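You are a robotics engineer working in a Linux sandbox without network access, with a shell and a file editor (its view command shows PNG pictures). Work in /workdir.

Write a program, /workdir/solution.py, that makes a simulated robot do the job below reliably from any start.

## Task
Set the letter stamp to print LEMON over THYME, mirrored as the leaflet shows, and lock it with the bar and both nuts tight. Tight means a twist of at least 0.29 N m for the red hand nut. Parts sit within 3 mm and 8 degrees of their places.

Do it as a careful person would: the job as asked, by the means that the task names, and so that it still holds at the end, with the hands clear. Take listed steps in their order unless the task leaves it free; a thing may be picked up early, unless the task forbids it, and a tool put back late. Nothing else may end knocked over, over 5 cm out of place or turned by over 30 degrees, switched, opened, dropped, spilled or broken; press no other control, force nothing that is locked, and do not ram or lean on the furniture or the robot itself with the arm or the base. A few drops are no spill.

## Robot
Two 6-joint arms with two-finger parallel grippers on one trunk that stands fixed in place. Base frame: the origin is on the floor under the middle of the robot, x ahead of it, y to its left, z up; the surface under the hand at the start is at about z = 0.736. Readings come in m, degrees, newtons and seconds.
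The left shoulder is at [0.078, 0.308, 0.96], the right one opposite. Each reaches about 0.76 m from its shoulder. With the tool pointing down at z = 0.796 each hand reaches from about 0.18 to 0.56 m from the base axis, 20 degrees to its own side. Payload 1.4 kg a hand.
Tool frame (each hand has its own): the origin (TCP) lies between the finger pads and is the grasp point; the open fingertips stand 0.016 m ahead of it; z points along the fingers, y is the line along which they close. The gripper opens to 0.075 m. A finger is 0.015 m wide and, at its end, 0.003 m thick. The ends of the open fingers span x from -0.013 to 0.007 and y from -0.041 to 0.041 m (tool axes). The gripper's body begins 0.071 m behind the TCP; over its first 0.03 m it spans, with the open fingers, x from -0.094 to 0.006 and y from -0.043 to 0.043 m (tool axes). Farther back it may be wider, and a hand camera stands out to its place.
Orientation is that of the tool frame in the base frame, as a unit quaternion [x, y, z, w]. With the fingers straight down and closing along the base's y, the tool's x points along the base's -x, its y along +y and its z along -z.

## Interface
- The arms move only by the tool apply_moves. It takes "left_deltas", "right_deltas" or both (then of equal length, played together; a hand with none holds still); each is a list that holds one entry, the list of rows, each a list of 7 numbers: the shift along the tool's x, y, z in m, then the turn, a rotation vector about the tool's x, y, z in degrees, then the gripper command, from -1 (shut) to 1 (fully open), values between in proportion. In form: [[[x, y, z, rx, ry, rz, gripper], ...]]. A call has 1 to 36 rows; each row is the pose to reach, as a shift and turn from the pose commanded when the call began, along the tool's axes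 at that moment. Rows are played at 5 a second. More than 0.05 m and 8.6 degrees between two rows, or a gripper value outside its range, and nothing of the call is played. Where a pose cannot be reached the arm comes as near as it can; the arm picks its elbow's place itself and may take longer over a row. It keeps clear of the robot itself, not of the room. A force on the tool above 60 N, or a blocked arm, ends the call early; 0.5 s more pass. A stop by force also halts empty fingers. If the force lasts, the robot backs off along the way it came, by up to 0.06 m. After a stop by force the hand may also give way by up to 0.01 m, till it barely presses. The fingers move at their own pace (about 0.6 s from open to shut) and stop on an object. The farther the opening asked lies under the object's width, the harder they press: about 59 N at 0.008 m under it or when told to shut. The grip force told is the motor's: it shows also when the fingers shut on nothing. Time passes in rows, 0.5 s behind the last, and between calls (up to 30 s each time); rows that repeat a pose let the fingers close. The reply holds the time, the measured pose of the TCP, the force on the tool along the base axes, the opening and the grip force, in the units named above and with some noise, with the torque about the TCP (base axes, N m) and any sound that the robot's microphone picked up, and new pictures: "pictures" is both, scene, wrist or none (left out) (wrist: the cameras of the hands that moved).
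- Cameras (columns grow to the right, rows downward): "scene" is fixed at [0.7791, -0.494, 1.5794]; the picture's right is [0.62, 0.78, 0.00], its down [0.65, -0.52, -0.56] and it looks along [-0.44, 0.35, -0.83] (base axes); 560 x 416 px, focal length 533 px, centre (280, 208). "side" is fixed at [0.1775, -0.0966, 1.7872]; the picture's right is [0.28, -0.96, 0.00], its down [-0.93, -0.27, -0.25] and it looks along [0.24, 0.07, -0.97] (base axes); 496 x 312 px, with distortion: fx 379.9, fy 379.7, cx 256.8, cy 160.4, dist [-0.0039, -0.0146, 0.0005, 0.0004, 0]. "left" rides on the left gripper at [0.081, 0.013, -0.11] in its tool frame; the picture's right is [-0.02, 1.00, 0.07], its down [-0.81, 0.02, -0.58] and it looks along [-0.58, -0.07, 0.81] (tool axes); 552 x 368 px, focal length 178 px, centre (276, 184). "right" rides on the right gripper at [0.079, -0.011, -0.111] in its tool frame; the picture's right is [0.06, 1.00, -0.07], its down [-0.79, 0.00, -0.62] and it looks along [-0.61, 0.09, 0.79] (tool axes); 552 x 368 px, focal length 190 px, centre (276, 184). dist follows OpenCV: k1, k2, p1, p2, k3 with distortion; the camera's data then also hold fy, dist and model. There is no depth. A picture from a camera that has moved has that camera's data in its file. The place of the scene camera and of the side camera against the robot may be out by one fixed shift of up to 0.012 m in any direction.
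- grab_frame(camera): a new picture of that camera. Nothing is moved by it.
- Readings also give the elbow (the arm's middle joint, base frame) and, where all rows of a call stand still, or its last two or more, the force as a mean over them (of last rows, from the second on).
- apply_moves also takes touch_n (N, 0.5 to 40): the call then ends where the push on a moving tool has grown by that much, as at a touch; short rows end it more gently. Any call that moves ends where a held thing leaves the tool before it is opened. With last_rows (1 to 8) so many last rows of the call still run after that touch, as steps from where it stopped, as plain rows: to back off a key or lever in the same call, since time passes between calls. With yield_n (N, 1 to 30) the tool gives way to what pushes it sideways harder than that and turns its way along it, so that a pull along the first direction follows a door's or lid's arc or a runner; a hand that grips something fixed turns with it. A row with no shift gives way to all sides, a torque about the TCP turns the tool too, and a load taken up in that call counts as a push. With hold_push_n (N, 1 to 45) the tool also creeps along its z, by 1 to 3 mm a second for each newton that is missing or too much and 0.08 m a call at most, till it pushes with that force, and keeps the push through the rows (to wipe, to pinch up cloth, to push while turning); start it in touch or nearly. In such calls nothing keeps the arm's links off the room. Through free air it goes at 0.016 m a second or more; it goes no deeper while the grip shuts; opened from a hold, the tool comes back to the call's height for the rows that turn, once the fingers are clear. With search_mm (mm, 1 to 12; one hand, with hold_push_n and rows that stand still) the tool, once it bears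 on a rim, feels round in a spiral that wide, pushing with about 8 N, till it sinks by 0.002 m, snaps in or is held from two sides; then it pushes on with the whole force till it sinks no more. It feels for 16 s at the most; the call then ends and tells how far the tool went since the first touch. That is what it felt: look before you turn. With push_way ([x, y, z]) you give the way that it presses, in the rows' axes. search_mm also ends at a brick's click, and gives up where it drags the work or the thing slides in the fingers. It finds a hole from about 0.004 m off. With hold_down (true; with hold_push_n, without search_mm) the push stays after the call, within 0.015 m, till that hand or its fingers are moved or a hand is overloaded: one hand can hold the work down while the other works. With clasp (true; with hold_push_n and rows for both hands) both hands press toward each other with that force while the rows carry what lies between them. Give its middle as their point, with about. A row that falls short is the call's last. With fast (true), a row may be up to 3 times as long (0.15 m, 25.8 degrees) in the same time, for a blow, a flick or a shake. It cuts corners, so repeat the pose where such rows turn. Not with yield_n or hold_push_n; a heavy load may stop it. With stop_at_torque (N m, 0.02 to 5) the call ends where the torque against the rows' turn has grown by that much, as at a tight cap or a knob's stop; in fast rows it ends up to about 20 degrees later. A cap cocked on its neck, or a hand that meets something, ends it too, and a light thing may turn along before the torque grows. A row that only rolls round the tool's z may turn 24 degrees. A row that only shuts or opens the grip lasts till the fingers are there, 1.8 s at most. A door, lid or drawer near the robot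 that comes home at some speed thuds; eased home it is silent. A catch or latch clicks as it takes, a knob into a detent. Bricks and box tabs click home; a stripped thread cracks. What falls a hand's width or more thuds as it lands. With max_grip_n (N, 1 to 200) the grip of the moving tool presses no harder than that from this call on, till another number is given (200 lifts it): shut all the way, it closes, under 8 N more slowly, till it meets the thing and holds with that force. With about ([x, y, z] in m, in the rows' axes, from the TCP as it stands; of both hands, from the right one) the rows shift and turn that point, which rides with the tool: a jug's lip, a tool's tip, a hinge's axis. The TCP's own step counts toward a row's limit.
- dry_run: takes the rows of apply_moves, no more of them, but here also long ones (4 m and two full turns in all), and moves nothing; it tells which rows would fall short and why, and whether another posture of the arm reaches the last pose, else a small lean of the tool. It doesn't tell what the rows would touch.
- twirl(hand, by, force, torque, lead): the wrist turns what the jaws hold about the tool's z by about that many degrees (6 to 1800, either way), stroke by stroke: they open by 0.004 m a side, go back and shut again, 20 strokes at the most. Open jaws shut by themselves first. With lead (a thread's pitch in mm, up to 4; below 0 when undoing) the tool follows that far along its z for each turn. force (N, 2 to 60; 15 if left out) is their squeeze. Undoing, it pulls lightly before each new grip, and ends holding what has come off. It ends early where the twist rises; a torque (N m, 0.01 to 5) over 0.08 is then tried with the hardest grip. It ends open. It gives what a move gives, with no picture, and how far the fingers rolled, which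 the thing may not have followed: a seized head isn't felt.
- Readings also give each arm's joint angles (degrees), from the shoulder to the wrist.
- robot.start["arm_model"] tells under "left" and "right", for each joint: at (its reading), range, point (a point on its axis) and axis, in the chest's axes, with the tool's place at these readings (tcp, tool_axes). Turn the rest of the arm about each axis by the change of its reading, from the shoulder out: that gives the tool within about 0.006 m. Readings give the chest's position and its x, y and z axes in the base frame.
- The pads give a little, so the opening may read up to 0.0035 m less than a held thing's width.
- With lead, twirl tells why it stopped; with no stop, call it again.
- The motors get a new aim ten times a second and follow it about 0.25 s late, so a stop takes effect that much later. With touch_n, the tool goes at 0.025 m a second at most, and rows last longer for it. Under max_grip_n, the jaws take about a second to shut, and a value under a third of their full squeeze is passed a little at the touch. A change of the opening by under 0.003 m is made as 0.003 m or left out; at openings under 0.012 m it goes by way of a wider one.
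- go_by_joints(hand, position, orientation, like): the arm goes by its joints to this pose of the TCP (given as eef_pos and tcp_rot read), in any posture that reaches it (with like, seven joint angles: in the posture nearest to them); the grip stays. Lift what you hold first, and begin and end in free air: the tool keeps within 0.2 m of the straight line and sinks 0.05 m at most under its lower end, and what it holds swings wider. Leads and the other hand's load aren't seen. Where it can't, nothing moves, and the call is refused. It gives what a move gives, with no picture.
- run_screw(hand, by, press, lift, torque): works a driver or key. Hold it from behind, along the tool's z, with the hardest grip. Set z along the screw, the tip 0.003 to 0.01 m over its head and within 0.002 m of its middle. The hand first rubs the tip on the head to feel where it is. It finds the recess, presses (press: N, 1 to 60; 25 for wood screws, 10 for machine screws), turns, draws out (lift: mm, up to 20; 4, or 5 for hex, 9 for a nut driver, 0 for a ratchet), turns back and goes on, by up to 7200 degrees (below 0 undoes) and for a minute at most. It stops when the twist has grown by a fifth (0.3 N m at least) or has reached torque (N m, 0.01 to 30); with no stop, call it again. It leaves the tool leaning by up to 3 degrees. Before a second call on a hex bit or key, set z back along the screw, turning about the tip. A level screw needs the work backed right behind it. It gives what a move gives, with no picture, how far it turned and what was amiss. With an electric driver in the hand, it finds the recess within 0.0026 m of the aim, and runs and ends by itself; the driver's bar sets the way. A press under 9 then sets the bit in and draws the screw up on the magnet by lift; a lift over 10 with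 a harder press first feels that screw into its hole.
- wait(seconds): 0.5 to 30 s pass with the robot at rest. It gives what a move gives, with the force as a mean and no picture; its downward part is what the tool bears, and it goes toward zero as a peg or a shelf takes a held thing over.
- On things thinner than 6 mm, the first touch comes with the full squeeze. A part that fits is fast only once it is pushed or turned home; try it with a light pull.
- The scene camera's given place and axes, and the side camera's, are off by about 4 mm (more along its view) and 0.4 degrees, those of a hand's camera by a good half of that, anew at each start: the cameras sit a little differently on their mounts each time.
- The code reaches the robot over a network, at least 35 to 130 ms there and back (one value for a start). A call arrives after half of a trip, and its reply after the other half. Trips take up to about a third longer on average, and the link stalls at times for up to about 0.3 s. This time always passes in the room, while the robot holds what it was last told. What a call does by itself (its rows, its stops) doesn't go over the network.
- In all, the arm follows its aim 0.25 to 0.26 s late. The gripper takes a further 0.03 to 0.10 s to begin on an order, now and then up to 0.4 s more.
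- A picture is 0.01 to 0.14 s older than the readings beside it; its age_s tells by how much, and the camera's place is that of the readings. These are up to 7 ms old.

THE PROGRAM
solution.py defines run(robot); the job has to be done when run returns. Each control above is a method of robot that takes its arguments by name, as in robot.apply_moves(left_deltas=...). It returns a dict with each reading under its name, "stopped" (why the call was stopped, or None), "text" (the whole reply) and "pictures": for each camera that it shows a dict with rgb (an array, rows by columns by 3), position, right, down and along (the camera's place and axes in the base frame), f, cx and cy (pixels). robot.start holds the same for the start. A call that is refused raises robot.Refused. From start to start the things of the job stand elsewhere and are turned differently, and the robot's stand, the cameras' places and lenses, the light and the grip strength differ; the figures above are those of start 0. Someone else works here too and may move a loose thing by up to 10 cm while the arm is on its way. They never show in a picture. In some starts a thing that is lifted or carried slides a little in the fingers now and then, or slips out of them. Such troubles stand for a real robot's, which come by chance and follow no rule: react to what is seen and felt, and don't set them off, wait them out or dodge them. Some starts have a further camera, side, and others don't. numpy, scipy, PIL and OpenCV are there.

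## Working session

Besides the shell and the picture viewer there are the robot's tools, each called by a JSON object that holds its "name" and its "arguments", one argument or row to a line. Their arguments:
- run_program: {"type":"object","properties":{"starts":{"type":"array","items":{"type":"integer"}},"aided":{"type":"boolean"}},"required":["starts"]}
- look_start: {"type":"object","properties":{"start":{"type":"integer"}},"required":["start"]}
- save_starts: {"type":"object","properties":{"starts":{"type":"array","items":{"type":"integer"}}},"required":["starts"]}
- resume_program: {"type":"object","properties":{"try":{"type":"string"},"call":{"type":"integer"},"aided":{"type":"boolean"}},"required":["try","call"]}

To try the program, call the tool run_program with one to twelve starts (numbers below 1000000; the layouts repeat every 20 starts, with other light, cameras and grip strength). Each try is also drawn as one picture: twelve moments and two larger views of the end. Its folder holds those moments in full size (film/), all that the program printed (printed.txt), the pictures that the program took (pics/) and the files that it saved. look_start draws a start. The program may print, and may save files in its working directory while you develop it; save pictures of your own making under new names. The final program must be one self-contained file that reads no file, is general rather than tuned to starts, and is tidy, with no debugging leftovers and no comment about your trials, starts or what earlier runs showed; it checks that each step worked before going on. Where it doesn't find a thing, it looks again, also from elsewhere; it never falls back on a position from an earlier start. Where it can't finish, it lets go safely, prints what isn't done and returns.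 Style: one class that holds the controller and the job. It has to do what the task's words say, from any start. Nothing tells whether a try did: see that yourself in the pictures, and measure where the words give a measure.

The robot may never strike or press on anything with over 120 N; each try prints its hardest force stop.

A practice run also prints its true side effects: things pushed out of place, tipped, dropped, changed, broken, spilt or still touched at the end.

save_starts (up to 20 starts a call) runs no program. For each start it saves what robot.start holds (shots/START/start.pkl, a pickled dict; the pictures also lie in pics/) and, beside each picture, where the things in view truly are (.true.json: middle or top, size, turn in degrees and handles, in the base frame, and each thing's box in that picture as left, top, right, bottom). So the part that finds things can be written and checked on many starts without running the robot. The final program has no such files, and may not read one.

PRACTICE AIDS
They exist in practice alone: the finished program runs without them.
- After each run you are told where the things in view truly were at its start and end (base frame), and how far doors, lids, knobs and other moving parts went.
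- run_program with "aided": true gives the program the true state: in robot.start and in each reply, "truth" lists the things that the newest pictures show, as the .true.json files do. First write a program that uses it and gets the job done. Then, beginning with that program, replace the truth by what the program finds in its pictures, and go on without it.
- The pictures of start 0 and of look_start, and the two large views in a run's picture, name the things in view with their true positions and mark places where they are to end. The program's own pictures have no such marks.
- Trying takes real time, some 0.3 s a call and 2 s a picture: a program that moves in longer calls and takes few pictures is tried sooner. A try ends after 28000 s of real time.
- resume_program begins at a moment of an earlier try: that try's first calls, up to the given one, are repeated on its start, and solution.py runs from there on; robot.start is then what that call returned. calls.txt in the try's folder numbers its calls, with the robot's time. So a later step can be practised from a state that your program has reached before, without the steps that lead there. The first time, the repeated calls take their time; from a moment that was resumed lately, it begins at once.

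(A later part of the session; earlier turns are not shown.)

```bash
cd /workdir; sed -n 1,300p src/p8_do.py
```

```text
    # ------------------------------------------------------------ picking up and putting down

    def contact_height(self, hand, aimed):
        """How far above its aim lies what the tool presses on; the readings miss a fifth of the arm's give."""
        return 1.25 * (self.tool(hand) - aimed)[2, 3]

    def touch_down(self, hand, pose, depths=(0.005, 0.009, 0.013)):
        """Lowers the tool past the pose at which it should touch; gives how far above that pose it did.

        Near its foot an arm is stiff, so there it goes in smaller steps.
        """
        if norm((pose[:3, 3] - ARM_BASE[hand])[:2]) < 0.23:
            depths = np.arange(depths[0] - 0.004, depths[-1] + 0.001, 0.002)
        for depth in depths:
            self.glide(hand, shift(z=-depth) @ pose, speed=0.025)
            pressed = self.contact_height(hand, shift(z=-depth) @ pose)
            note("  touch", (pressed - depth) * 1000, "pressed", pressed * 1000, self.reply[hand + "_ft_force"])
            if pressed * max(self.reply[hand + "_ft_force"][2] / 10, 1) > 0.003:
                break
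        return pressed - depth

    def check_load(self, view):
        """Finds in a picture how the load sits between the fingers."""
        load = self.arms[view.hand].load
        in_tool = altered(view, pose=self.mount(view.hand))
        spread = [0.1, 1, 0.1, 0.1, 0.1, 0.3] if load.name == "bar" else [3, 0.5, 0.3, 0.1, 0.1, 0.1]
        matches = [match_part(in_tool, load.name, self.scale, shift(slide) @ load.held, spread, (2, 1))
                   for slide in ((0,) if load.name == "bar" else (0, -0.004, 0.004))]
        match = max(matches, key=lambda match: match.score + match.strokes - 40 * abs(match.pose - load.held)[0, 3])
        note("  load", match.score, to_vector(shift(z=-PAD) @ match.pose @ inv(load.held) @ shift(z=PAD)) / VECTOR_UNIT, match.strokes, match.outline)
        snap(match, "load")  #dev
        if match.score > (0.75 if load.name == "nut" else 0.3):
            load.held = match.pose

    def close_in(self, hand, thing, grip, height, least):
        """Takes a look at a thing and moves to that height over its grip; gives the camera's pose."""
        view = self.look(hand)
        if thing is self.stamp:
            self.require_stamp(view)
        elif self.confirm(view, thing) < least:
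            thing.checked = False
            raise InterruptedError("a part was not in its place")
        miss = self.settle(hand, shift(z=height) @ thing.pose @ grip, 0.0015 + height / 5)
        if miss > 0.008 + height / 5 or self.reply[hand + "_ft_force"][2] > 20:
            raise InterruptedError("the hand was hindered")
        return view.pose

    def pick(self, thing, plan):
        """Closes in on a thing by sight, feels for the surface under it if there is room, and lifts it."""
        hand, arm, grip = plan.hand, self.arms[plan.hand], turn(2, plan.slack) @ plan.grip
        opening = self.opening_for(thing, plan.width)
        surface = lowest(thing.pose, self.corners_of(thing.name)) + (thing is self.stamp) * PLATE * self.scale * MM
        low = lowest(thing.pose @ grip, finger_corners(1, 0)) - surface
        feel = low < 0.008 or self.feeling_effort(hand, thing.pose @ grip[None], thing, opening) < 12
        arm.failures.append(thing.pose @ grip)
        arm.opening = OPEN
        self.move_over(hand, thing.pose @ grip)
        arm.opening = opening if feel else plan.width + FINGER_ROOM
        self.close_in(hand, thing, grip, 0.025, 0.3)
        eye = self.close_in(hand, thing, grip, max(0.007 - low, 0), 0.12)
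        if feel:
            self.glide(hand, shift(z=0.007 - low) @ thing.pose @ grip)
            thing.pose = along_ray(thing.pose, eye, self.touch_down(hand, shift(z=-low) @ thing.pose @ grip))
            self.glide(hand, shift(z=max(0.003 - low, 0)) @ thing.pose @ grip)
            if thing is not self.stamp:
                self.close_in(hand, thing, grip, max(0.001 - low, 0), 0)
        tool = self.tool(hand)
        self.set_fingers(hand, SHUT)
        thing.held, thing.width = inv(tool) @ thing.pose @ turn(2, plan.slack), plan.width
        thing.held[1, 3] = inv(plan.grip)[1, 3]
        note("  grip", self.reply[hand + "_opening"] * 1000, plan.width * 1000, self.reply[hand + "_grasp_force"], (thing.held - inv(plan.grip))[:3, 3] * 1000)
        if not -0.004 < self.reply[hand + "_opening"] - plan.width < 0.0025:
            self.set_fingers(hand, plan.width + FINGER_ROOM)
            thing.checked = False
            raise InterruptedError("the grip missed")
        arm.load, thing.trust = thing, 1.0
        arm.failures.pop()
        if thing is not self.stamp:
            self.rise(hand)
            self.check_load(self.look(hand))

    def rake_in(self, thing, plan):
        """Draws a part that can't be gripped where it lies nearer to an arm."""
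        self.arms[plan.hand].opening = SHUT
        self.arms[plan.hand].failures.append(thing.pose @ plan.grip)
        self.move_over(plan.hand, thing.pose @ plan.grip)
        for height, least in ((0.025, 0.3), (0.01, 0)):
            self.close_in(plan.hand, thing, plan.grip, height, least)
        pose = thing.pose @ plan.grip
        pose = shift(z=self.touch_down(plan.hand, pose) - 0.005) @ pose
        self.glide(plan.hand, shift(*plan.way) @ pose, speed=0.03)
        self.rise(plan.hand)
        thing.pose, thing.checked = shift(*plan.way) @ thing.pose, False

    def release(self, hand, room=FINGER_ROOM):
        """Lets go and lifts the fingers straight off; what the freed hand has sprung aside is made up for."""
        arm, tool = self.arms[hand], self.tool(hand)
        load, arm.load = arm.load, None
        load.pose = tool @ load.held
        self.set_fingers(hand, load.width + room)
        x, y, z = (tool - self.tool(hand))[:3, 3]
        self.glide(hand, *shift(0.6 * x, 0.6 * y, np.array([0.003, 0.022]) - z) @ tool, speed=0.08)
        note("  lifted", x * 1000, y * 1000, (tool - self.tool(hand))[:2, 3] * 1000)
        self.rise(hand)
        self.set_fingers(hand, OPEN)

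    def set_down(self, hand, spot):
        load = self.arms[hand].load
        self.move_over(hand, spot @ inv(load.held))
        view = self.look(hand)
        self.check_load(view)
        self.check_spot(view, load, spot)
        self.settle(hand, shift(z=0.007) @ spot @ inv(load.held), 0.003)
        height = self.touch_down(hand, spot @ inv(load.held))
        self.glide(hand, shift(z=height - 0.001) @ spot @ inv(load.held))
        self.release(hand)
        load.pose[2, 3] = spot[2, 3]
        load.checked = self.confirm(self.look(hand), load) > 0.3 and load.name != "?"

    def put_aside(self, hand):
        """Puts the load down in the best free place."""
        load = self.arms[hand].load
        if not self.stamp.checked:
            self.search_stamp([hand])
        spots, costs = self.resting_places(load)
        spots, costs = spots.reshape(-1, 4, 4), (costs + self.effort(hand, spots @ inv(load.held))).ravel()
        costs += self.crowding(spots @ inv(load.held), load.width + FINGER_ROOM, load)
        if not np.isfinite(costs).any():
            raise RuntimeError(f"there is no room to put the {load.name} down")
        self.set_down(hand, spots[costs.argmin()])

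    def require_stamp(self, view):
        """Makes sure that the stamp is still about where it was, and finds how the load sits."""
        before = self.stamp.pose
        if self.arms[view.hand].load:
            self.check_load(view)
        seen = self.locate_stamp(view)
        if not seen and not self.search_stamp([view.hand]):
            raise RuntimeError("the stamp is not in view")
        if not seen or norm((self.stamp.pose - before)[:3, 3]) > 0.02:
            raise InterruptedError("the stamp was not in its place")

    def arrange_stamp(self):
        """True if the stamp is within good reach; else clears a part out of its way or moves it."""
        pending = self.pending()
        urgent = pending[:1] if pending[0] in TYPE_SEATS else pending
        handy = all(self.seat_effort(seat, self.stamp.pose[None]).min() < 2.5 for seat in urgent)
        if self.fitted and handy and not self.overhangs():
            return True
        plan = self.choose_berth()
        if plan.hand is None:
            return True
        obstacles = sorted(self.in_the_way(self.stamp_path(plan.spot)), key=lambda thing: thing.checked)
        if not obstacles:
            self.move_stamp(plan)
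        elif not obstacles[0].checked:
            self.examine(obstacles[0])
        else:
            self.clear_away(obstacles[0])
        return False

    def clear_away(self, thing):
        """Moves a part out of the stamp's way; if that is much harder than reckoned, the berth is chosen anew."""
        seat = next(seat for seat in SEATS if kind_of(seat.name) == kind_of(thing.name))
        plan = self.plan(thing, seat, direct=False)
        if plan.cost > 5 * self.burden_of(thing):
            self.burdens[thing.name] = plan.cost / 3
        else:
            self.pick(thing, plan)
            self.set_down(plan.hand, plan.spot)

    def slide_stamp(self, plan):
        """Slides the stamp by its type, which is held lightly and right down on the plate so that it can't tip."""
        hand, arm, stamp = plan.hand, self.arms[plan.hand], self.stamp
        arm.opening = plan.width + FINGER_ROOM
        self.move_over(hand, stamp.pose @ plan.grip)
        for height in (0.025, 0.007):
            self.close_in(hand, stamp, plan.grip, height, 0)
        stamp.pose = shift(z=self.touch_down(hand, stamp.pose @ plan.grip)) @ stamp.pose
        stamp.held, stamp.width = inv(self.tool(hand)) @ stamp.pose, plan.width
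        arm.load, arm.opening = stamp, plan.width - 0.0025
        path = shift(z=-0.003) @ self.stamp_path(plan.spot)[::2] @ plan.grip
        self.glide(hand, *path, speed=0.04)
        lag = (path[-1] - self.tool(hand))[:2, 3]
        self.glide(hand, shift(*lag.clip(-0.025, 0.025)) @ path[-1], speed=0.04)
        note("  slid", lag * 1000, (path[-1] - self.tool(hand))[:3, 3] * 1000, self.reply[hand + "_opening"] * 1000, plan.width * 1000, self.reply[hand + "_grasp_force"], self.reply[hand + "_ft_force"])

    def move_stamp(self, plan):
        view = self.view_from_above([plan.hand], plan.spot[:3, 3], 0.24, TRAVEL_HEIGHT) or self.look(plan.hand)
        self.check_spot(view, self.stamp, plan.spot)
        if BAR_SEAT in self.fitted:
            self.slide_stamp(plan)
        else:
            self.pick(self.stamp, plan)
            path = self.stamp_path(plan.spot)[::2] @ inv(self.stamp.held)
            self.glide(plan.hand, *shift(z=0.018) @ path, speed=0.05)
            self.touch_down(plan.hand, path[-1])
        self.release(plan.hand)
        self.require_stamp(self.look(plan.hand))

    # ------------------------------------------------------------ fitting the parts

    def load_offset(self, hand, seat):
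        """Shift and turn of the load from its seat."""
        return to_vector(inv(self.seat_pose(seat)) @ self.tool(hand) @ self.arms[hand].load.held)

    def seating(self, hand, seat):
        """The tool's pose in which the load is in its seat."""
        place = self.seat_pose(seat)
        return (upright(hand, place) if seat.name == "nut" else place) @ inv(self.arms[hand].load.held)

    def guide(self, hand, *poses, speed=0.025):
        """Moves the load along straight lines."""
        self.glide(hand, *(pose @ inv(self.arms[hand].load.held) for pose in poses), speed=speed)

    def gauge_load(self, hand, pose):
        """Rests the load in a pose, to learn how far it is from the camera; False if it finds no rest there."""
        load = self.arms[hand].load
        self.guide(hand, shift(z=0.007) @ pose, speed=0.06)
        height, tool = self.touch_down(hand, pose @ inv(load.held), (0.005, 0.009)), self.tool(hand)
        rests = -0.0065 < height < 0.01
        if rests:
            load.held = inv(tool) @ along_ray(tool @ load.held, tool @ self.mount(hand), -height)
        return rests

    def aim_at(self, hand, seat, loose=()):
        """Renews the stamp's pose from close by, but keeps the height at which the seat was felt."""
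        felt = self.seat_pose(seat)[2, 3]
        self.locate_stamp(self.look(hand), loose)
        self.stamp.pose = shift(z=felt - self.seat_pose(seat)[2, 3]) @ self.stamp.pose

    def press_along(self, hand, poses):
        """Moves the load through poses; gives the height at which it ends."""
        path = poses @ inv(self.arms[hand].load.held)
        self.follow(hand, path[1:])
        return poses[-1, 2, 3] + self.contact_height(hand, path[-1])

    def insert_block(self, hand, seat, attempt):
        """Dips one corner of the tilted block into the pocket, slides it into the pocket's corner and rights it there.

        That pushes the stamp a little toward the corner's side, so the side with more room is taken.
        """
        def poses(side, *steps):
            return self.seat_pose(seat) @ [dipped(self.scale, side, *step) for step in steps]

        def cost(side):
            pushed = self.stamp.pose @ shift(y=0.008 * side)
            room = min(self.footing_of(pushed), self.room_at(self.rim_of(pushed), self.stamp).min(), 0.03)
            inward = side * seat.y < 0
            return (self.effort(hand, poses(side, (0, 0, 0)) @ inv(load.held))[0]
                    + (-1)**attempt * (inward * (1.5 if len(self.fitted) > 4 else 0.2) + ((0.03 - room) / 0.015)**2))

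        load = self.arms[hand].load
        side = min((-1, 1), key=cost)
        on_rim = self.seat_pose(seat) @ shift(-0.009, 0.005 * np.sign(seat.y), POCKET_DEPTH * self.scale * MM)
        self.guide(hand, shift(z=0.032) @ on_rim, speed=0.08)
        if not self.gauge_load(hand, on_rim):
            return False
        self.guide(hand, shift(z=0.005) @ on_rim, *poses(side, (0, 4, 5)), speed=0.04)
        self.aim_at(hand, seat)
        path = poses(side, *insertion((3.5, 2, 5, 3.5, 0.5)[attempt]))
        self.settle(hand, path[0] @ inv(load.held), 0.0015)
        height = self.press_along(hand, path) - self.seat_pose(seat)[2, 3]
        note("  insert", side, height * 1000, self.load_offset(hand, seat) / VECTOR_UNIT, self.reply[hand + "_ft_force"], "attempt", attempt)
        return abs(height) < 0.004

    def stud_top(self, hand, seat):
        """Pose of the top of the stud that a part goes onto first, turned as the part is then."""
        top = self.on_stamp((seat.x or STUD_X, 0, PLATE + STUD))
        return upright(hand, top) if seat.name == "nut" else top

    def hook_on(self, hand, seat, hole=0.0, pitch=0.0):
        """Taps the load on the stud, beside its hole and then in a spiral round it; True once it has sunk on.

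        Where a tap ends higher than those before, they had sunk unnoticed, and the spiral begins anew.
        """
        def poised(x, y):
            return self.stud_top(hand, seat) @ turn(1, pitch) @ shift(x - hole, y)

        self.guide(hand, shift(z=0.012) @ poised(0, 0), speed=0.06)
        self.aim_at(hand, seat)
        if not self.gauge_load(hand, poised(0.005 + hole / 16, 0)):
            return False
        level, misses, grip = 0.0, 0, inv(self.arms[hand].load.held)
        for _ in range(20):
            offset = spiral(0.8 * MM, 20)[misses] - [pitch * 0.1 * MM, 0]
            self.glide(hand, shift(z=0.007) @ self.tool(hand), shift(z=level + 0.007) @ poised(*offset) @ grip)
            self.aim_at(hand, seat)
            self.settle(hand, shift(z=level + 0.005) @ poised(*offset) @ grip, 0.0015)
            rise = self.touch_down(hand, shift(z=level) @ poised(*offset) @ grip, [0.006])
            note("  tap", offset * 1000, rise * 1000, self.load_offset(hand, seat)[:3] * 1000, spy(self, hand, seat))
            if rise < -0.0018:
                self.aim_at(hand, seat)
                miss = (self.tool(hand) @ inv(grip) @ shift(hole) - self.stud_top(hand, seat))[:2, 3]
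                note("  miss", miss * 1000)
                return norm(miss) < 0.007
            level, misses = (level + rise, 0) if rise > 0.002 else (level + rise / 2, misses + 1)
        return False
```

```bash
cd /workdir; sed -n 300,571p src/p8_do.py
```

```text
    def feel(self, hand, pose, most=0.0):
        """How far above a pose the shut fingertips touch something that stands `most` above it at the most."""
        self.arms[hand].opening = SHUT
        self.move_over(hand, pose)
        self.settle(hand, shift(z=most + 0.008) @ pose, 0.002)
        return self.touch_down(hand, pose, np.arange(0.005 - most, 0.016, 0.005))

    def rub_home(self, hand):
        """Feels the plate, then rubs with the fingertips on the bar's far end until it lies flat on the plate."""
        beside = self.on_far_end() @ shift(0.016, [-0.022, 0.022], self.size_of("bar")[2])
        pose = shift(z=self.feel(hand, beside[self.effort(hand, beside).argmin()])) @ self.on_far_end()
        height, angles = self.feel(hand, pose, STUD * MM), np.linspace(0, 4 * np.pi, 21)
        for radius in (0.004, 0.004, 0.006, 0.006, 0.008, 0.008):
            note("  bar end", height * 1000)
            if height < 0.003:
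                break
            self.follow(hand, shift(radius * np.cos(angles), radius * np.sin(angles), height - 0.004) @ pose)
            height += self.touch_down(hand, shift(z=height) @ pose, np.arange(0.005, height + 0.012, 0.006))
        return -0.005 < height < 0.003

    def lay_bar(self, hand, seat):
        """Hooks the held end of the bar onto its stud and lowers the bar between the rows."""
        hole = STUD_X * self.scale * MM
        if not self.hook_on(hand, seat, hole, BAR_PITCH):
            return False
        for steps, short in ((SINKING, 0.005), (wobble(LOWERING, [3.5, 0, 0, 0, 0], 14), 0.012)):
            path = hooked(self.stud_top(hand, seat), hole, *steps.T)
            height = self.press_along(hand, path) - path[-1, 2, 3]
            note("  lower", height * 1000, self.load_offset(hand, seat) / VECTOR_UNIT, self.reply[hand + "_ft_force"], spy(self, hand, seat))
            if height > short:
                raise InterruptedError("the bar did not go down")
        return True

    def on_far_end(self, stamps=None):
        """The tool's pose in which the fingertips rest on the far end of the seated bar."""
        return self.on_stamp((-56, 0, PLATE + SIZE["bar"][2]), stamps) @ DOWN @ shift(z=-TIP)

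    def start_nut(self, hand, seat):
        """Sets the nut on its stud and turns it a little under light pressure, so that the thread takes."""
        if not self.hook_on(hand, seat):
            return False
        self.press_along(hand, upright(hand, shift(z=-0.009) @ self.stud_top(hand, seat), 30 * ease(8)))
        note("  started", spy(self, hand, seat))
        return True

    def is_seated(self, hand, seat):
        """Whether the part that has just been let go is in its seat: the bar is felt, the others are looked at."""
        if seat.name == "bar":
            self.aim_at(hand, seat, (seat,))
            return self.rub_home(hand)
        for roll in (None, 0, 70, -70):
            view = self.look(hand) if roll is None else self.view_from_above(
                [hand], self.seat_pose(seat)[:3, 3], 0.18, TRAVEL_HEIGHT, roll)
            if view and self.locate_stamp(view, (seat,)):
                if shows_part(view, seat.name, self.seat_pose(seat), self.scale):
                    return True
                note("  letter not read", roll)
        return False

    def take_back(self, hand, thing, seat):
        """Grips a part again that is not in its seat as it should be."""
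        self.rise(hand)
        self.arms[hand].opening = thing.width + FINGER_ROOM
        self.move_over(hand, self.seat_pose(seat) @ inv(thing.held))
        self.aim_at(hand, seat, (seat,))
        for height in (0.02, 0):
            self.settle(hand, self.seat_pose(seat) @ shift(z=height) @ inv(thing.held), 0.002)
        self.set_fingers(hand, SHUT)
        self.arms[hand].load = thing

    def brace_stamp(self, hand, seat):
        """Stands the shut fingers beside the stamp's far end and leaves them there."""
        view = self.view_from_above([hand], self.middle_of(self.stamp), 0.2, TRAVEL_HEIGHT)
        self.require_stamp(view or self.look(hand))
        poses, costs = (values[0] for values in self.bracing_effort(hand, seat, self.stamp.pose[None]))
        pose = poses[(costs + self.crowding(poses, SHUT, self.stamp)).argmin()]
        off = shift(*0.012 * np.sign(seat.x) * self.stamp.pose[:2, 1])
        self.arms[hand].opening = SHUT
        self.move_over(hand, off @ pose)
        self.glide(hand, off @ pose, pose)
        self.arms[hand].parked = True

    def gauge_nut(self, hand, poses, place):
        """How far off its place a nut is seen at each roll of the wrist; the arm's errors turn along with the wrist."""
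        offsets = []
        for roll in NUT_ROLLS:
            self.glide(hand, poses(roll, 0.022), speed=0.1)
            found = sight(self.look(hand), "nut", place, 0.02, self.scale)
            offsets.append(found[0].pose[:2, 3] - place[:2] if found else (0, 0))
        note("  nut offsets", np.multiply(offsets, 1000))
        return np.transpose(offsets)

    def turn_nut(self, hand, poses, drag):
        """Turns the held nut by half a turn, in small steps from where it resists; gives the twist at the end."""
        roll, twist = -90, 0.0
        while roll < 82 and twist < TIGHT:
            rolls = np.linspace(roll, 90, 2 + int(90 - roll) // 6)
            resisted = not self.follow(hand, poses(rolls, -0.004), stop_at_torque=0.25)
            roll = max(roll, to_vector(inv(poses(0)) @ self.tool(hand))[5]) if resisted else 90
            twist = 0.0 if resisted else self.reply[hand + "_torque"][2] - drag
            note("  stroke", resisted, roll, twist, self.reply[hand + "_opening"] * 1000, self.reply[hand + "_ft_force"], spy(self, hand, self.pending()[0]))
            while (resisted or 0.15 < twist < TIGHT) and roll < 100:
                resisted, roll = False, roll + 4
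                self.follow(hand, poses(np.array([roll - 2, roll]), -0.004))
                twist = self.reply[hand + "_torque"][2] - drag
                note("  step", roll, twist, self.reply[hand + "_ft_force"], self.reply[other_than(hand) + "_ft_force"])
        if twist > 0.1:
            self.glide(hand, poses(roll - 10 * twist), speed=0.02)
        return twist

    def tighten(self, seat):
        """Screws a nut down in half turns until the twist has risen enough, while the other hand braces the stamp."""
        def poses(roll, lift=0.0):
            x, y = (np.interp(roll, NUT_ROLLS, values) for values in offsets)
            return shift(x, y, height + lift) @ upright(hand, self.seat_pose(seat), roll) @ grip

        hand, grips = HANDS[self.seat_effort(seat, self.stamp.pose[None]).argmin()], grips_of("nut", self.scale)
        grip, (width, _, thickness) = grips.poses[grips.fitting.argmin()], self.size_of("nut")
        height, offsets, drags = 0.0, np.zeros((2, len(NUT_ROLLS))), [0.1]
        if not self.is_seated(hand, seat):
            self.fitted = self.fitted[:-1]
            raise InterruptedError("the nut has come off")
        self.brace_stamp(other_than(hand), seat)
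        self.move_over(hand, poses(0))
        self.require_stamp(self.look(hand))
        height = self.feel(hand, poses(0, thickness - lowest(grip, finger_corners(1, 0))), 0.006)
        self.glide(hand, poses(0, 0.022))
        self.set_fingers(hand, width + FINGER_ROOM)
        self.aim_at(hand, seat)
        offsets = self.gauge_nut(hand, poses, self.seat_pose(seat)[:3, 3] + [0, 0, height])
        for _ in range(24):
            self.glide(hand, poses(0, 0.022), poses(-90, 0.022), speed=0.1)
            self.glide(hand, poses(-90))
            self.set_fingers(hand, SHUT)
            if abs(self.reply[hand + "_opening"] - width) > 0.004:
                raise InterruptedError("the grip missed the nut")
            twist = self.turn_nut(hand, poses, np.median(drags))
            if twist < 0.1:
                drags.append(self.reply[hand + "_torque"][2])
                height -= THREAD / 2 * MM
            self.set_fingers(hand, width + 0.007)
            self.glide(hand, shift(z=0.022) @ self.tool(hand), speed=0.1)
            self.arms[hand].opening = width + FINGER_ROOM
            if twist >= TIGHT:
                self.tight += (seat,)
                self.locate_stamp(self.look(hand))
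                note("TIGHT", twist, seated(self, seat))
                return
        raise InterruptedError("the nut did not tighten")

    def put_in(self, hand, seat):
        """Brings the load into its seat, in a few attempts if need be."""
        for attempt in range(5):
            self.move_over(hand, self.seating(hand, seat))
            self.require_stamp(self.look(hand))
            if seat in TYPE_SEATS:
                done = self.insert_block(hand, seat, attempt)
            else:
                done = self.lay_bar(hand, seat) if seat == BAR_SEAT else self.start_nut(hand, seat)
            if done:
                return
        raise InterruptedError("a part did not go in")

    def fit_part(self, seat):
        """Fits a part, or else brings it to where it can be taken in a better grip."""
        self.berth = self.stamp.pose
        thing = self.find(seat.name)
        reach = self.reach_effort(thing, thing.pose[None])[0]
        if reach > (30 if thing.name in STROKES else 5) and (plan := self.plan_rake(thing)).cost < 2 * reach:
            self.rake_in(thing, plan)
            return
        if np.isinf(reach) or np.isinf((plan := self.plan(thing, seat, direct=thing.name == seat.name)).cost):
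            if thing.name == seat.name:
                raise RuntimeError(f"the {seat.name} can't be brought to its seat")
            self.forget(thing)
            return
        self.pick(thing, plan)
        hand = plan.hand
        if plan.spot is not None:
            self.set_down(hand, plan.spot)
            self.relays += 1
            return
        self.arms[hand].failures.append(self.seating(hand, seat))
        self.put_in(hand, seat)
        self.release(hand, 0.011)
        if not self.is_seated(hand, seat):
            self.take_back(hand, thing, seat)
            raise InterruptedError("a part was not in its seat")
        self.forget(thing)
        self.arms[hand].failures.pop()
        self.fitted, self.relays, self.burdens = self.fitted + (seat,), 0, {}
        note("FITTED", seat, seated(self, seat))

    # ------------------------------------------------------------ the job

    def free(self, hand):
        """Empties and raises a hand."""
        arm, opening = self.arms[hand], self.reply[hand + "_opening"]
        load = arm.load
        if load and opening < 0.4 * load.width:
            arm.load, load.checked, pose = None, False, self.tool(hand) @ load.held
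            load.pose = shift(*pose[:2, 3], self.table) @ turn(2, heading(pose[:, 0]))
            note("DROPPED", load.name)
        elif load and load is self.stamp:
            self.touch_down(hand, shift(z=self.table - (self.tool(hand) @ load.held)[2, 3]) @ self.tool(hand))
            self.release(hand)
        elif load:
            self.put_aside(hand)
        elif arm.opening == SHUT and opening > 0.003:
            self.set_fingers(hand, opening + 0.008)
        self.rise(hand)

    def recover(self):
        """Frees both hands; where one is hindered, the other makes way and it goes back to where it came from."""
        for hand in HANDS:
            try:
                self.free(hand)
            except InterruptedError:
                self.travel(other_than(hand), PARK[other_than(hand)])
                if self.arms[hand].adrift:
                    self.restate_aim(hand, self.arms[hand].last_free)
                raise

    def advance(self):
        """Takes the next step of the job."""
        seat = self.pending()[0]
        if self.ground is None:
            self.look_round()
        if not self.stamp.checked:
            self.search_stamp(HANDS)
        if self.arrange_stamp():
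            (self.tighten if seat in self.fitted else self.fit_part)(seat)

    def work(self):
        restore(self)  #dev
        steps = Counter()
        while self.pending():
            steps[self.pending()[0]] += 1
            if steps[self.pending()[0]] > (16 if self.fitted else 30) or self.reply["t"] > PATIENCE:
                raise RuntimeError("there were too many setbacks")
            try:
                self.recover()
                keep(self)  #dev
                self.advance()
            except (InterruptedError, ValueError, self.robot.Refused) as setback:
                note("SETBACK", setback)
                if self.stamp:
                    self.stamp.checked = False

    def withdraw(self):
        """Lets go of everything and takes both hands clear."""
        for _ in range(3):
            with suppress(InterruptedError, RuntimeError, self.robot.Refused):
                self.recover()
                keep(self)  #dev
                for hand in HANDS:
                    self.arms[hand].opening, self.arms[hand].parked = OPEN, False
                    self.park(hand)
                return

    def run(self):
        try:
            self.work()
        except RuntimeError as reason:
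            note("GAVE UP", reason)
            print(f"Not done, as {reason}: " + ", ".join(seat.name for seat in self.pending()))
        self.withdraw()


def run(robot):
    StampSetter(robot).run()
```

```bash
cd /workdir; cat dev/off.py; echo ------; cat dev/u9.py; echo ------; cat dev/u2.py; echo ------; cat dev/u6.py; grep -n "def alike" -A14 src/*.py; grep -n "TINT" -A3 src/p2_shapes.py
```

```text
# offline state from the pictures of a run with the final build
exec(open('/workdir/dev/base.py').read())
import json
def picture(d,name):
    p=json.load(open(f'/workdir/runs/{d}/pics/{name}.json'));p['rgb']=cv2.imread(f'/workdir/runs/{d}/pics/{name}.png')[...,::-1];return p
def names(d): return sorted([os.path.basename(f)[:-4] for f in glob.glob(f'/workdir/runs/{d}/pics/*.png')],key=lambda n:int(n.split('_')[0]))
class Fake:
    class Refused(Exception): pass
    def __init__(s,d):
        s.d=d;s.start=pickle.load(open(f'/workdir/shots/{d.split("start")[1]}/start.pkl','rb'));s.name=None
    def grab_frame(s,camera): return {'pictures':{camera:picture(s.d,s.name) if s.name else s.start['pictures'][camera]}}
def see(J,name,opening=0.075):
    h=name.split('_')[1];T=camera_pose(picture(J.robot.d,name))@inv(J.arms[h].given_mount)
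    J.reply=dict(J.reply,**{h+'_eef_pos':T[:3,3],h+'_tcp_rot':Rotation.from_matrix(T[:3,:3]).as_quat(),h+'_opening':opening});J.robot.name=name
    v=J.look(h);J.robot.name=None;v.name=name;return v
def boot(d):
    J=StampSetter(Fake(d));f=f'/tmp/off_{d}.pkl'
    if os.path.exists(f): vars(J).update(pickle.load(open(f,'rb')));return J
    N=[n for n in names(d) if 10<int(n.split('_')[0])<90 and n.split('_')[1] in HANDS][:28]
    J.park=lambda h:None;J.survey=lambda *a:[see(J,n) for n in N];J.look_round();del J.park,J.survey
    pickle.dump({k:v for k,v in vars(J).items() if k not in('robot','reply')},open(f,'wb'));return J
------
exec(open('/workdir/dev/off.py').read())
d='057_start511';J=boot(d);N=np.array([0.414,0.024,J.table]);J.stamp.pose=shift(0.392,-0.073,J.table)@turn(2,109)
J.things=[t for t in J.things if t.trust>0.3 and not(t.name in 'LON' or t.name=='M' and t.pose[1,3]>-0.2 or t.name=='E' and t.pose[1,3]<0)]
ims=[];part=int(sys.argv[1])
for n in [n for n in names(d) if 337<=int(n.split('_')[0])<=413 or 478<=int(n.split('_')[0])<=534 or int(n.split('_')[0])>595][part::2]:
    v=see(J,n);c=v.pose[:3,3]-0.03*J.tool(v.hand)[:3,0];c[2]=J.table;t=time.time()
    S=[s for s in sight(v,'?',c,0.14,J.scale) if J.room_at(J.middle_of(s),None,0.3)>0.004 and J.ground_at(J.ground.inside,J.middle_of(s))>0.02]
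    T=[s for s in S if norm((J.middle_of(s)-N)[:2])<0.015];F=[s for s in S if norm((J.middle_of(s)-N)[:2])>=0.015]
    f=lambda s:f"q{s.quality:.2f} o{s.outline:.2f} {((J.middle_of(s)-N)*1000).round()} ax {heading(s.pose[:,2]):.0f} roll {np.degrees(np.arctan2(s.pose[2,1],-s.pose[2,0])):.0f}"
    p=apply(inv(v.pose),N+[0,0,0.008]);u=project(v.lens,p);vis=p[2]>0.03 and 15<u[0]<537 and 15<u[1]<353 and v.clear[int(u[1]),int(u[0])] and abs(c-N).max()<0.14
    if S or vis: print(n,f'{time.time()-t:.1f}s','vis' if vis else '','TRUE '+f(max(T,key=lambda s:s.quality)) if T else '','FALSE '+f(max(F,key=lambda s:s.quality)) if F else '')
    for L in (T,F):
        if L: ims.append(pair(max(L,key=lambda s:s.quality),n+(' T' if L is T else ' F'),150))
cv2.imwrite(f'/workdir/dev/a{part}.png',mont(ims[:15],5))
------
exec(open('/workdir/dev/off.py').read())
d='057_start511';J=boot(d);N=np.array([0.417,0.023,J.table]);ims=[]
for n in names(d):
    k=int(n.split('_')[0])
    if not 335<=k<=600: continue
    v=see(J,n);p=apply(inv(v.pose),N+[0,0,0.008]);u=project(v.lens,p)
    if p[2]<0.03 or not(15<u[0]<537 and 15<u[1]<353) or not v.clear[int(u[1]),int(u[0])] or norm(p)>0.3: continue
    res=[]
    for side,poses in enumerate(lying_poses(N,J.scale)):
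        for lk,pose in seek(v,shape_of('?',J.scale),poses,N[2]+13.6*J.scale*MM,0.012,0.0012,1,by_edges=True,least=0.1):
            m=match_part(v,'?',J.scale,pose,(6,6,0.2,0.1,0.1,10));res.append((lk,side,m))
    lk,side,m=max(res,key=lambda r:r[2].quality*r[2].outline)
    print(n,f'{norm(p):.2f}',*[f'| s{s} like {l:.2f} score {m.score:.2f} q {m.quality:.2f} out {m.outline:.2f} tint {m.tint} at {((J.middle_of(m)-N)*1000).round()} ax {heading(m.pose[:,2]):.0f}' for l,s,m in res])
    if hasattr(m,'debug'): ims.append(pair(m,n,180))
cv2.imwrite('/workdir/dev/a.png',mont(ims[:16],4))
------
exec(open('/workdir/dev/off.py').read())
d='057_start510';J=boot(d);J.fitted=tuple(TYPE_SEATS);J.stamp.pose=shift(0.377,-0.051,J.table)@turn(2,79)
J.things=[t for t in J.things if t.name in('stamp','bar','nut','A','R')]
bar=[t for t in J.things if t.name=='bar'][0];G=grips_of('bar',J.scale)

for n,o in (('699_left',.075),('701_left',0.075),('703_left',0.032),('709_left',0.032)):
    v=see(J,n,o);J.confirm(v,bar);T=J.tool('left');print(n,bar.pose[:3,3]*1000,heading(bar.pose[:,0]),'pad in bar',apply(inv(bar.pose)@T,[0,0,PAD])*1000,np.degrees(np.arccos(-T[2,2])))
bar.width=G.widths[0];J.arms['left'].load=bar;ims=[]
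for k in (49,36):
  bar.held=inv(G.poses[k])
  for n in ('713_left','715_left','720_left','727_left'):
    v=see(J,n,0.0155);J.check_load(v);P=J.tool('left')@bar.held;spot=shift(*P[:2,3],J.table)@turn(2,heading(P[:,0]))
    try: J.check_spot(v,bar,spot);r='free'
    except Exception as e: r=repr(e)
    print(k,n,r,P[2,3]-J.table)
    im=cv2.imread(f'/workdir/runs/{d}/pics/{n}.png');im=cv2.resize(im,None,fx=2,fy=2);m=cv2.resize(v.clear,None,fx=2,fy=2,interpolation=0)
    cv2.drawContours(im,cv2.findContours(m,cv2.RETR_LIST,cv2.CHAIN_APPROX_NONE)[0],-1,(0,0,255),1)
    for p in project(v.lens,apply(inv(J.mount('left'))@bar.held,J.corners_of('bar'))): cv2.circle(im,(int(2*p[0]+1),int(2*p[1]+1)),2,(255,0,0),-1)
    ims.append(im[:400,380:720])
for n in ('701_left','703_left','709_left','713_left'): ims.append(cv2.resize(cv2.imread(f'/workdir/runs/{d}/pics/{n}.png'),None,fx=2,fy=2)[:400,380:720])
cv2.imwrite('/workdir/dev/a.png',mont(ims,4))
src/p4_plan.py:123:def alike(thing, other, tolerance):
src/p4_plan.py-124-    """Whether two readings show the same part in about the same pose."""
src/p4_plan.py-125-    change = to_vector(inv(other.pose) @ nearest_turn(thing.name, thing.pose, other.pose))
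src/p4_plan.py-126-    return thing.name == other.name and norm(change[:3]) < tolerance and norm(change[3:]) < 15
src/p4_plan.py-127-
src/p4_plan.py-128-
src/p4_plan.py-129-def dipped(scale, side, across, along, height, share=1.0, yaw=0.0):
src/p4_plan.py-130-    """Pose against its seat of a block that is tilted to dip one corner of its foot.
src/p4_plan.py-131-
src/p4_plan.py-132-    The corner's place is given in mm from the pocket's corner under it: inward, and up from the rim.
src/p4_plan.py-133-    """
src/p4_plan.py-134-    corner = np.multiply([-SIZE["block"][0] / 2, side * SIZE["block"][1] / 2, 0], scale * MM)
src/p4_plan.py-135-    place = corner + np.multiply([across, -side * along, POCKET_DEPTH * scale + height], MM)
src/p4_plan.py-136-    return turn(2, yaw) @ shift(*place) @ turn(1, -15 * share) @ turn(0, -9.5 * side * share) @ shift(*-corner)
src/p4_plan.py-137-
61:TINT = {"block": [(-0.35, -0.95), (0.65, 0.25)], "nut": [(1.1, -9), (5, 2)], "bar": [(-0.2, -9), (1.3, -0.7)],
62-        "stamp": [(-1, -1), (1, 1)]}
63-
64-
```

```bash
cd /workdir; cat src/p7_plan.py
```

```text
    # ------------------------------------------------------------ planning

    def room_at(self, points, without=None, trust=0.0):
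        """Distance from points to the nearest thing; the stamp counts as high as its type."""
        room = np.full(points.shape[:-1], 1.0)
        for thing in self.things:
            if thing is not without and thing.trust > trust:
                size = self.size_of(thing.name) * ([1, 1, 1.8] if thing.name == "stamp" else 1)
                room = np.minimum(room, gap(points, thing.pose, size))
        return room

    def effort(self, hand, poses):
        """Cost of bringing the tool to each pose and of lifting it from there; infinite where it can't be done."""
        cost, steep = np.full(poses.shape[:-2], np.inf), poses[..., 2, 2] < -0.55
        poses = poses[steep]
        there, lifted = (strain(hand, self.joints_for(hand, shift(z=rise) @ poses)) for rise in (0, 0.03))
        cost[steep] = there + 0.3 * lifted + 2 * (1 + poses[:, 2, 2]) + np.where(self.in_bounds(hand, poses), 0, np.inf)
        for failed in self.arms[hand].failures:
            cost[steep] += 2 * np.exp(-(((poses - failed) / [0.7, 0.7, 0.7, 0.03])**2).sum((1, 2)))
        return cost

    def crowding(self, poses, opening, thing):
        """Cost of how near the open hand comes to other things and to the set type at each pose."""
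        rooms = []
        for batch in np.array_split(poses, 1 + len(poses) // 1000):
            points = carry_points(batch, gripper_points(opening))
            room, low = np.ones(points.shape[:2]), points[..., 2] < self.table + TRAVEL_HEIGHT + 0.01
            room[low] = self.room_at(points[low], thing)
            if self.fitted and thing is self.stamp:
                room = np.minimum(room, gap(points, thing.pose, self.size_of("stamp") * [0.45, 0.63, 1.8]))
            rooms.append(room.min(1))
        return shortfall(np.concatenate(rooms), 0.012, 0.004)**3

    def feeling_effort(self, hand, poses, thing, opening):
        """Cost of lowering the open fingers from each grasp of a thing until they press on the surface under it."""
        surface = lowest(thing.pose, self.corners_of(thing.name))
        deep = shift(z=surface - lowest(poses, finger_corners(1, 0)) - 0.005) @ poses
        return self.effort(hand, deep) + self.crowding(deep, opening, thing)

    def opening_for(self, thing, width):
        """The opening with which the fingers go down round a thing; they have to clear a block's foot."""
        return max(width, self.size_of("block")[1] * (thing.name in STROKES)) + FINGER_ROOM

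    def bracing_effort(self, hand, seat, stamps):
        """The poses in which a hand may brace the stamp for a nut, and their costs, for each pose of the stamp."""
        stamps = stamps @ turn(2, 180 * (seat.x < 0))
        poses, askew = stamps[:, None] @ braces(self.scale), 1 + stamps[:, 1, 0] * np.sign(ARM_BASE[hand][1])
        return poses, self.effort(hand, poses) + (5 * askew[:, None])**2

    def fitting_effort(self, hand, seat, stamps):
        """Cost of fitting a part with each grip, for each pose of the stamp."""
        grips, place = grips_of(kind_of(seat.name), self.scale), self.seat_pose(seat, stamps)
        usable = np.isfinite(grips.fitting)

        def effort(poses):
            return self.effort(hand, poses[:, None] @ grips.poses[usable])

        cost = np.tile(grips.fitting, (len(stamps), 1))
        if seat.name == "nut":
            cost[:, usable] += 2 * effort(upright(hand, place))
        elif seat.name == "bar":
            rubbing = self.effort(hand, self.on_far_end(stamps))[:, None]
            cost[:, usable] += effort(place) + effort(place @ turn(1, BAR_PITCH)) + rubbing
        else:
            dipping = [effort(place @ dipped(self.scale, side, 0, 0, 0)) for side in (-1, 1)]
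            cost[:, usable] += effort(place) + np.minimum(*dipping)
        return cost

    def tightening_effort(self, hand, seat, stamps):
        _, bracing = self.bracing_effort(other_than(hand), seat, stamps)
        return self.fitting_effort(hand, seat, stamps).min(1) + bracing.min(1)

    def stamp_path(self, berth):
        """The stamp's way to a berth: straight, or bowed so that it keeps off the mats and the table's edge."""
        shares = np.linspace(0, 1, 9)
        bows = shift(*spiral(0.012, 30).T[..., None] * np.sin(np.pi * shares))
        paths = bows @ between(self.stamp.pose, berth, shares)
        return paths[np.minimum(self.footing_of(paths), 0.016).sum(1).round(4).argmax()]

    def room_by_path(self, points, path):
        return np.min([gap(points, pose, self.size_of("stamp")) for pose in path], 0)

    def resting_places(self, thing):
        """Poses in which a part could be put down, a row for those that look the same, and the rows' costs."""
        spots = self.ground.places[::5, ::5][self.ground.footing[::5, ::5] > 0.02]
        spots = spots + np.outer(self.ground_at(self.ground.mats, spots), [0, 0, MAT * MM])
        attitudes = turn(2, np.arange(0, SYMMETRY.get(thing.name, 360), 15))
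        if thing.pose[2, 2] < 0.7:
            lying = shift(*-self.middle_of(thing)[:2], -lowest(thing.pose, self.corners_of(thing.name))) @ thing.pose
            attitudes = np.concatenate([attitudes, turn(2, np.arange(0, 360, 15)) @ lying])
        poses = shift(*spots.T)[:, None] @ attitudes
        length = self.size_of(thing.name)[0] / 2 - 0.01
        along = np.linspace(-length, length, 7) if thing.name == "bar" else [0]
        points = carry_points(poses, np.outer(along, [1, 0, 0]))
        room = np.minimum.reduce([self.room_at(points, thing), self.room_by_path(points, self.stamp_path(self.berth)),
                                  self.ground_at(self.ground.footing, points) + 0.012]).min(-1)
        cost = shortfall(room, 0.055, 0.02)**2 + shortfall(room, 0.03, 0.003)**2 + (spots[:, 1:2] / 0.45)**6
        cost[room < 0.021] = np.inf
        tiles = np.round(spots[:, :2] / 0.06) @ [1, 100]
        order = np.argsort(cost.min(1) + 0.1 * spots[:, 0])
        chosen = order[np.unique(tiles[order], return_index=True)[1]]
        usable = np.isfinite(cost[chosen])
        return poses[chosen][usable][:, None] @ same_turns(thing.name), cost[chosen][usable][:, None]

    def reach_effort(self, thing, poses):
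        """Cost of the easiest grip on a part in each of the poses."""
        grips, period = grips_of(kind_of(thing.name), self.scale), SYMMETRY.get(thing.name, 360)
        angles = np.arange(0, 360, 10 if thing.name == "nut" else period)[:, None]
        grasps = poses[:, None, None] @ turn(2, angles) @ grips.poses
        costs = [self.effort(hand, grasps) + grips.carrying + (wrap(angles, period) / 7)**2 for hand in HANDS]
        return np.min(costs, (0, 2, 3))

    def plan_rake(self, thing):
        """The hand that rakes a part nearer, the pose that lays its shut fingers over the far edge, and the way."""
        hand = min(HANDS, key=lambda hand: norm(self.middle_of(thing) - ARM_BASE[hand]))
        outward = turn(2, heading(self.middle_of(thing) - ARM_BASE[hand]))
        points = apply(inv(outward) @ thing.pose, shape_of(thing.name, self.scale).points)
        edge = outward @ shift(points[:, 0].max() + 0.005, np.median(points[:, 1]), points[:, 2].max())
        tilts, rolls = grid((45, 50, 55), range(-100, 101, 10))
        poses = edge @ turn(1, -tilts) @ turn(2, rolls) @ DOWN @ shift(z=-TIP)
        efforts = self.effort(hand, poses) + self.crowding(poses, SHUT, thing)
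        angles, lengths = grid(range(-20, 21, 10), (0.03, 0.045, 0.06, 0.075))
        ways = (outward @ turn(2, angles) @ shift(-lengths))[:, :3, 3]
        path = self.middle_of(thing) + ways[:, None] * np.linspace(0, 1.3, 9)[:, None]
        room = np.minimum(self.room_at(path, thing).min(1), self.ground_at(self.ground.footing, path[:, 6]) + 0.012)
        costs = self.reach_effort(thing, shift(*ways.T) @ thing.pose).clip(0, 20) + shortfall(room, 0.04, 0.005)**2
        costs += abs(angles) / 20 + 30 * (np.diff(self.ground_at(self.ground.mats, path)) == 1).cumsum(1).sum(1)
        note("rake", thing.name, hand, efforts.min(), tilts[efforts.argmin()], rolls[efforts.argmin()], costs.min(), ways[costs.argmin()])
        return SimpleNamespace(hand=hand, grip=inv(thing.pose) @ poses[efforts.argmin()], way=ways[costs.argmin()],
                               cost=efforts.min() + costs.min())

    def plan(self, thing, seat, direct=True):
        """The best hand and grip for a part, and where to put it down if it can't go to its seat in that grip.

        Putting down costs more each time, so that a part is not passed round for ever.
        """
        grips, turns = grips_of(kind_of(thing.name), self.scale), same_turns(thing.name)
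        holds = np.concatenate([grips.poses] * len(HANDS))
        opening, relay_cost = grips.widths.max() + FINGER_ROOM, RELAY_COST * max(self.relays, 1)

        def efforts(poses):
            cost = np.hstack([self.effort(hand, poses[:, None] @ grips.poses) + grips.carrying for hand in HANDS])
            which, ways = np.nonzero(np.isfinite(cost))
            cost[which, ways] += self.crowding(poses[which] @ holds[ways], opening, thing)
            return cost

        slacks = np.array([0, -10, 10, -20, 20] if thing.name != "bar" and thing.pose[2, 2] > 0.7 else [0])
        starts = (thing.pose @ turns[:, None] @ turn(2, slacks)).reshape(-1, 4, 4)
        takes = efforts(starts) + np.tile(slacks / 7, len(turns))[:, None]**2
        which, ways = np.nonzero(np.isfinite(takes))
        grasps = starts[which] @ holds[ways]
        feeling = [self.feeling_effort(hand, grasps, thing, self.opening_for(thing, grips.widths.max()))
                   for hand in HANDS]
        takes[which, ways] += np.minimum(np.choose(ways // len(grips.poses), feeling) / 6, 2)**2
        fits = np.concatenate([self.fitting_effort(hand, seat, self.berth[None])[0] for hand in HANDS])
        take = takes.min(0)
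        choices = [((take + fits).min() if direct else np.inf, (take + fits).argmin(), None)]
        if choices[0][0] > take.min() + fits.min() + relay_cost or not direct:
            spots, spot_costs = self.resting_places(thing)
            rests = efforts(spots.reshape(-1, 4, 4)).reshape(len(spots), len(turns), len(holds)) + spot_costs[..., None]
            onward = fits
            for _ in range(3):
                relays = relay_cost + rests + (rests + onward).min((1, 2), keepdims=True, initial=12 * relay_cost)
                onward = np.minimum(fits, relays.min((0, 1), initial=np.inf))
            total = (take + relays).reshape(-1, len(holds))
            choices += zip(total.min(1), total.argmin(1), spots.reshape(-1, 4, 4))
        cost, way, spot = min(choices, key=lambda choice: choice[0])
        hand, k = divmod(way, len(grips.poses))
        same, slack = divmod(takes[:, way].argmin(), len(slacks))
        thing.pose = thing.pose @ turns[same]
        note("plan", thing.name, HANDS[hand], "cost", cost, "take", take[way], "grip", k, "slack", slacks[slack], "tilt", np.degrees(np.arccos(-(thing.pose @ grips.poses[k])[2, 2].clip(-1, 1))), "direct" if spot is None else spot[:2, 3])
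        return SimpleNamespace(hand=HANDS[hand], grip=grips.poses[k], slack=slacks[slack], width=grips.widths[k],
                               spot=spot, cost=cost)

    def seat_effort(self, seat, stamps):
        """Cost of a seat's work for each hand and each pose of the stamp."""
        if seat.name == "nut":
            return np.array([self.tightening_effort(hand, seat, stamps) for hand in HANDS])
        return np.array([self.fitting_effort(hand, seat, stamps).min(1) for hand in HANDS])

    def workload(self, stamps):
        """Cost of the rest of the job for each pose of the stamp.

        A part on the far side has to be handed over. The stamp can be moved again after the type, the bar or a nut.
        """
        costs = {}
        for seat in self.pending():
            places = [thing.pose[:3, 3] for thing in self.things if thing.name == seat.name] or [self.stamp.pose[:3, 3]]
            far = [[np.mean(norm((places - ARM_BASE[hand])[:, :2], axis=1) > 0.55)] for hand in HANDS]
            costs[seat] = (self.seat_effort(seat, stamps) + 0.5 * RELAY_COST * np.array(far)).min(0)
        setting = [costs.pop(seat) for seat in TYPE_SEATS if seat in costs]
        locking = np.minimum(sum(costs.values()), next(iter(costs.values())) + 3 * RELAY_COST)
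        return sum(setting) + np.minimum(locking, 2 * RELAY_COST if setting else np.inf)

    def in_the_way(self, path):
        return [thing for thing in self.things if thing is not self.stamp and thing.trust and self.room_by_path(
            apply(thing.pose, box_points(*self.corners_of(thing.name)[[4, 1]], 0.03)), path).min() < 0.012]

    def burden_of(self, thing):
        """Cost of moving a thing out of the way; spare type is to stay where it is."""
        spare = thing.trust > 0.6 and thing.name in STROKES and thing.name not in "".join(ROWS)
        return self.burdens.get(thing.name, RELAY_COST * (50 if spare else 0.7))

    def rim_of(self, stamps):
        """Points round the stamp's foot in each pose."""
        length, width, _ = self.size_of("stamp")
        return carry_points(stamps, box_points((-length / 2, -width / 2, 0.002), (length / 2, width / 2, 0.002), 0.02))

    def footing_of(self, stamps):
        """How far within the bare table the stamp stands in each pose."""
        return self.ground_at(self.ground.footing * (1 - self.ground.mats), self.rim_of(stamps)).min(-1)

    def overhangs(self):
        return self.ground_at(self.ground.inside, self.rim_of(self.stamp.pose)).min() < 0

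    def choose_berth(self):
        """The best place for the stamp, and the hand and grip that take it there; with the bar on, it is slid."""
        sliding = BAR_SEAT in self.fitted
        grips = grips_of("type" if sliding else "stamp", self.scale)
        spots = self.ground.places[::4, ::4][(self.ground.footing * (1 - self.ground.mats))[::4, ::4] > 0.04]
        berths = (shift(*spots.T)[:, None] @ turn(2, np.arange(0, 360, 10))).reshape(-1, 4, 4)
        berths = berths[self.footing_of(berths) > 0.006]
        work = self.workload(shift(0.008) @ berths)
        work += shortfall(self.footing_of(berths), 0.03, 0.018 if sliding else 0.009)**2
        best = np.argsort(work)[:400]
        berths, work, choices = berths[best], work[best], []
        for _ in range(1 if self.fitted else 2):
            start = self.stamp.pose = self.stamp.pose @ turn(2, 0 if self.fitted else 180)
            staying = self.workload(start[None])[0] + RELAY_COST * (10 * self.overhangs() - 1)
            choices.append((staying, start, start, None, 0))
            paths = np.array([self.stamp_path(berth) for berth in berths])
            way = norm(np.diff(paths, axis=1) * [0.8, 0.8, 0.8, 8], axis=(2, 3)).sum(1)
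            way += [sum(map(self.burden_of, self.in_the_way(path))) for path in paths]
            way += (1 + sliding) * RELAY_COST * (self.footing_of(paths[:, 2:]) == 0).sum(1)
            for hand in HANDS:
                take = (self.effort(hand, start @ grips.poses) + grips.carrying
                        + self.crowding(start @ grips.poses, grips.widths[0] + FINGER_ROOM, self.stamp))
                cost = (work + way)[:, None] + take + self.effort(hand, paths[:, 4::4, None] @ grips.poses).max(1)
                which, k = np.unravel_index(cost.argmin(), cost.shape)
                choices.append((cost.min(), start, berths[which], hand, k))
        cost, self.stamp.pose, self.berth, hand, k = min(choices, key=lambda choice: choice[0])
        note("berth", cost, "work", self.workload(self.berth[None]), self.berth[:2, 3], heading(self.berth[:, 0]), "from", self.stamp.pose[:2, 3], heading(self.stamp.pose[:, 0]), hand, k, [t.name for t in self.in_the_way(self.stamp_path(self.berth))], self.footing_of(self.stamp_path(self.berth)).min() * 1000)
        if np.isinf(cost):
            raise RuntimeError("the stamp can't be brought within reach")
        return SimpleNamespace(hand=hand, grip=grips.poses[k], slack=0, width=grips.widths[k], spot=self.berth)
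```

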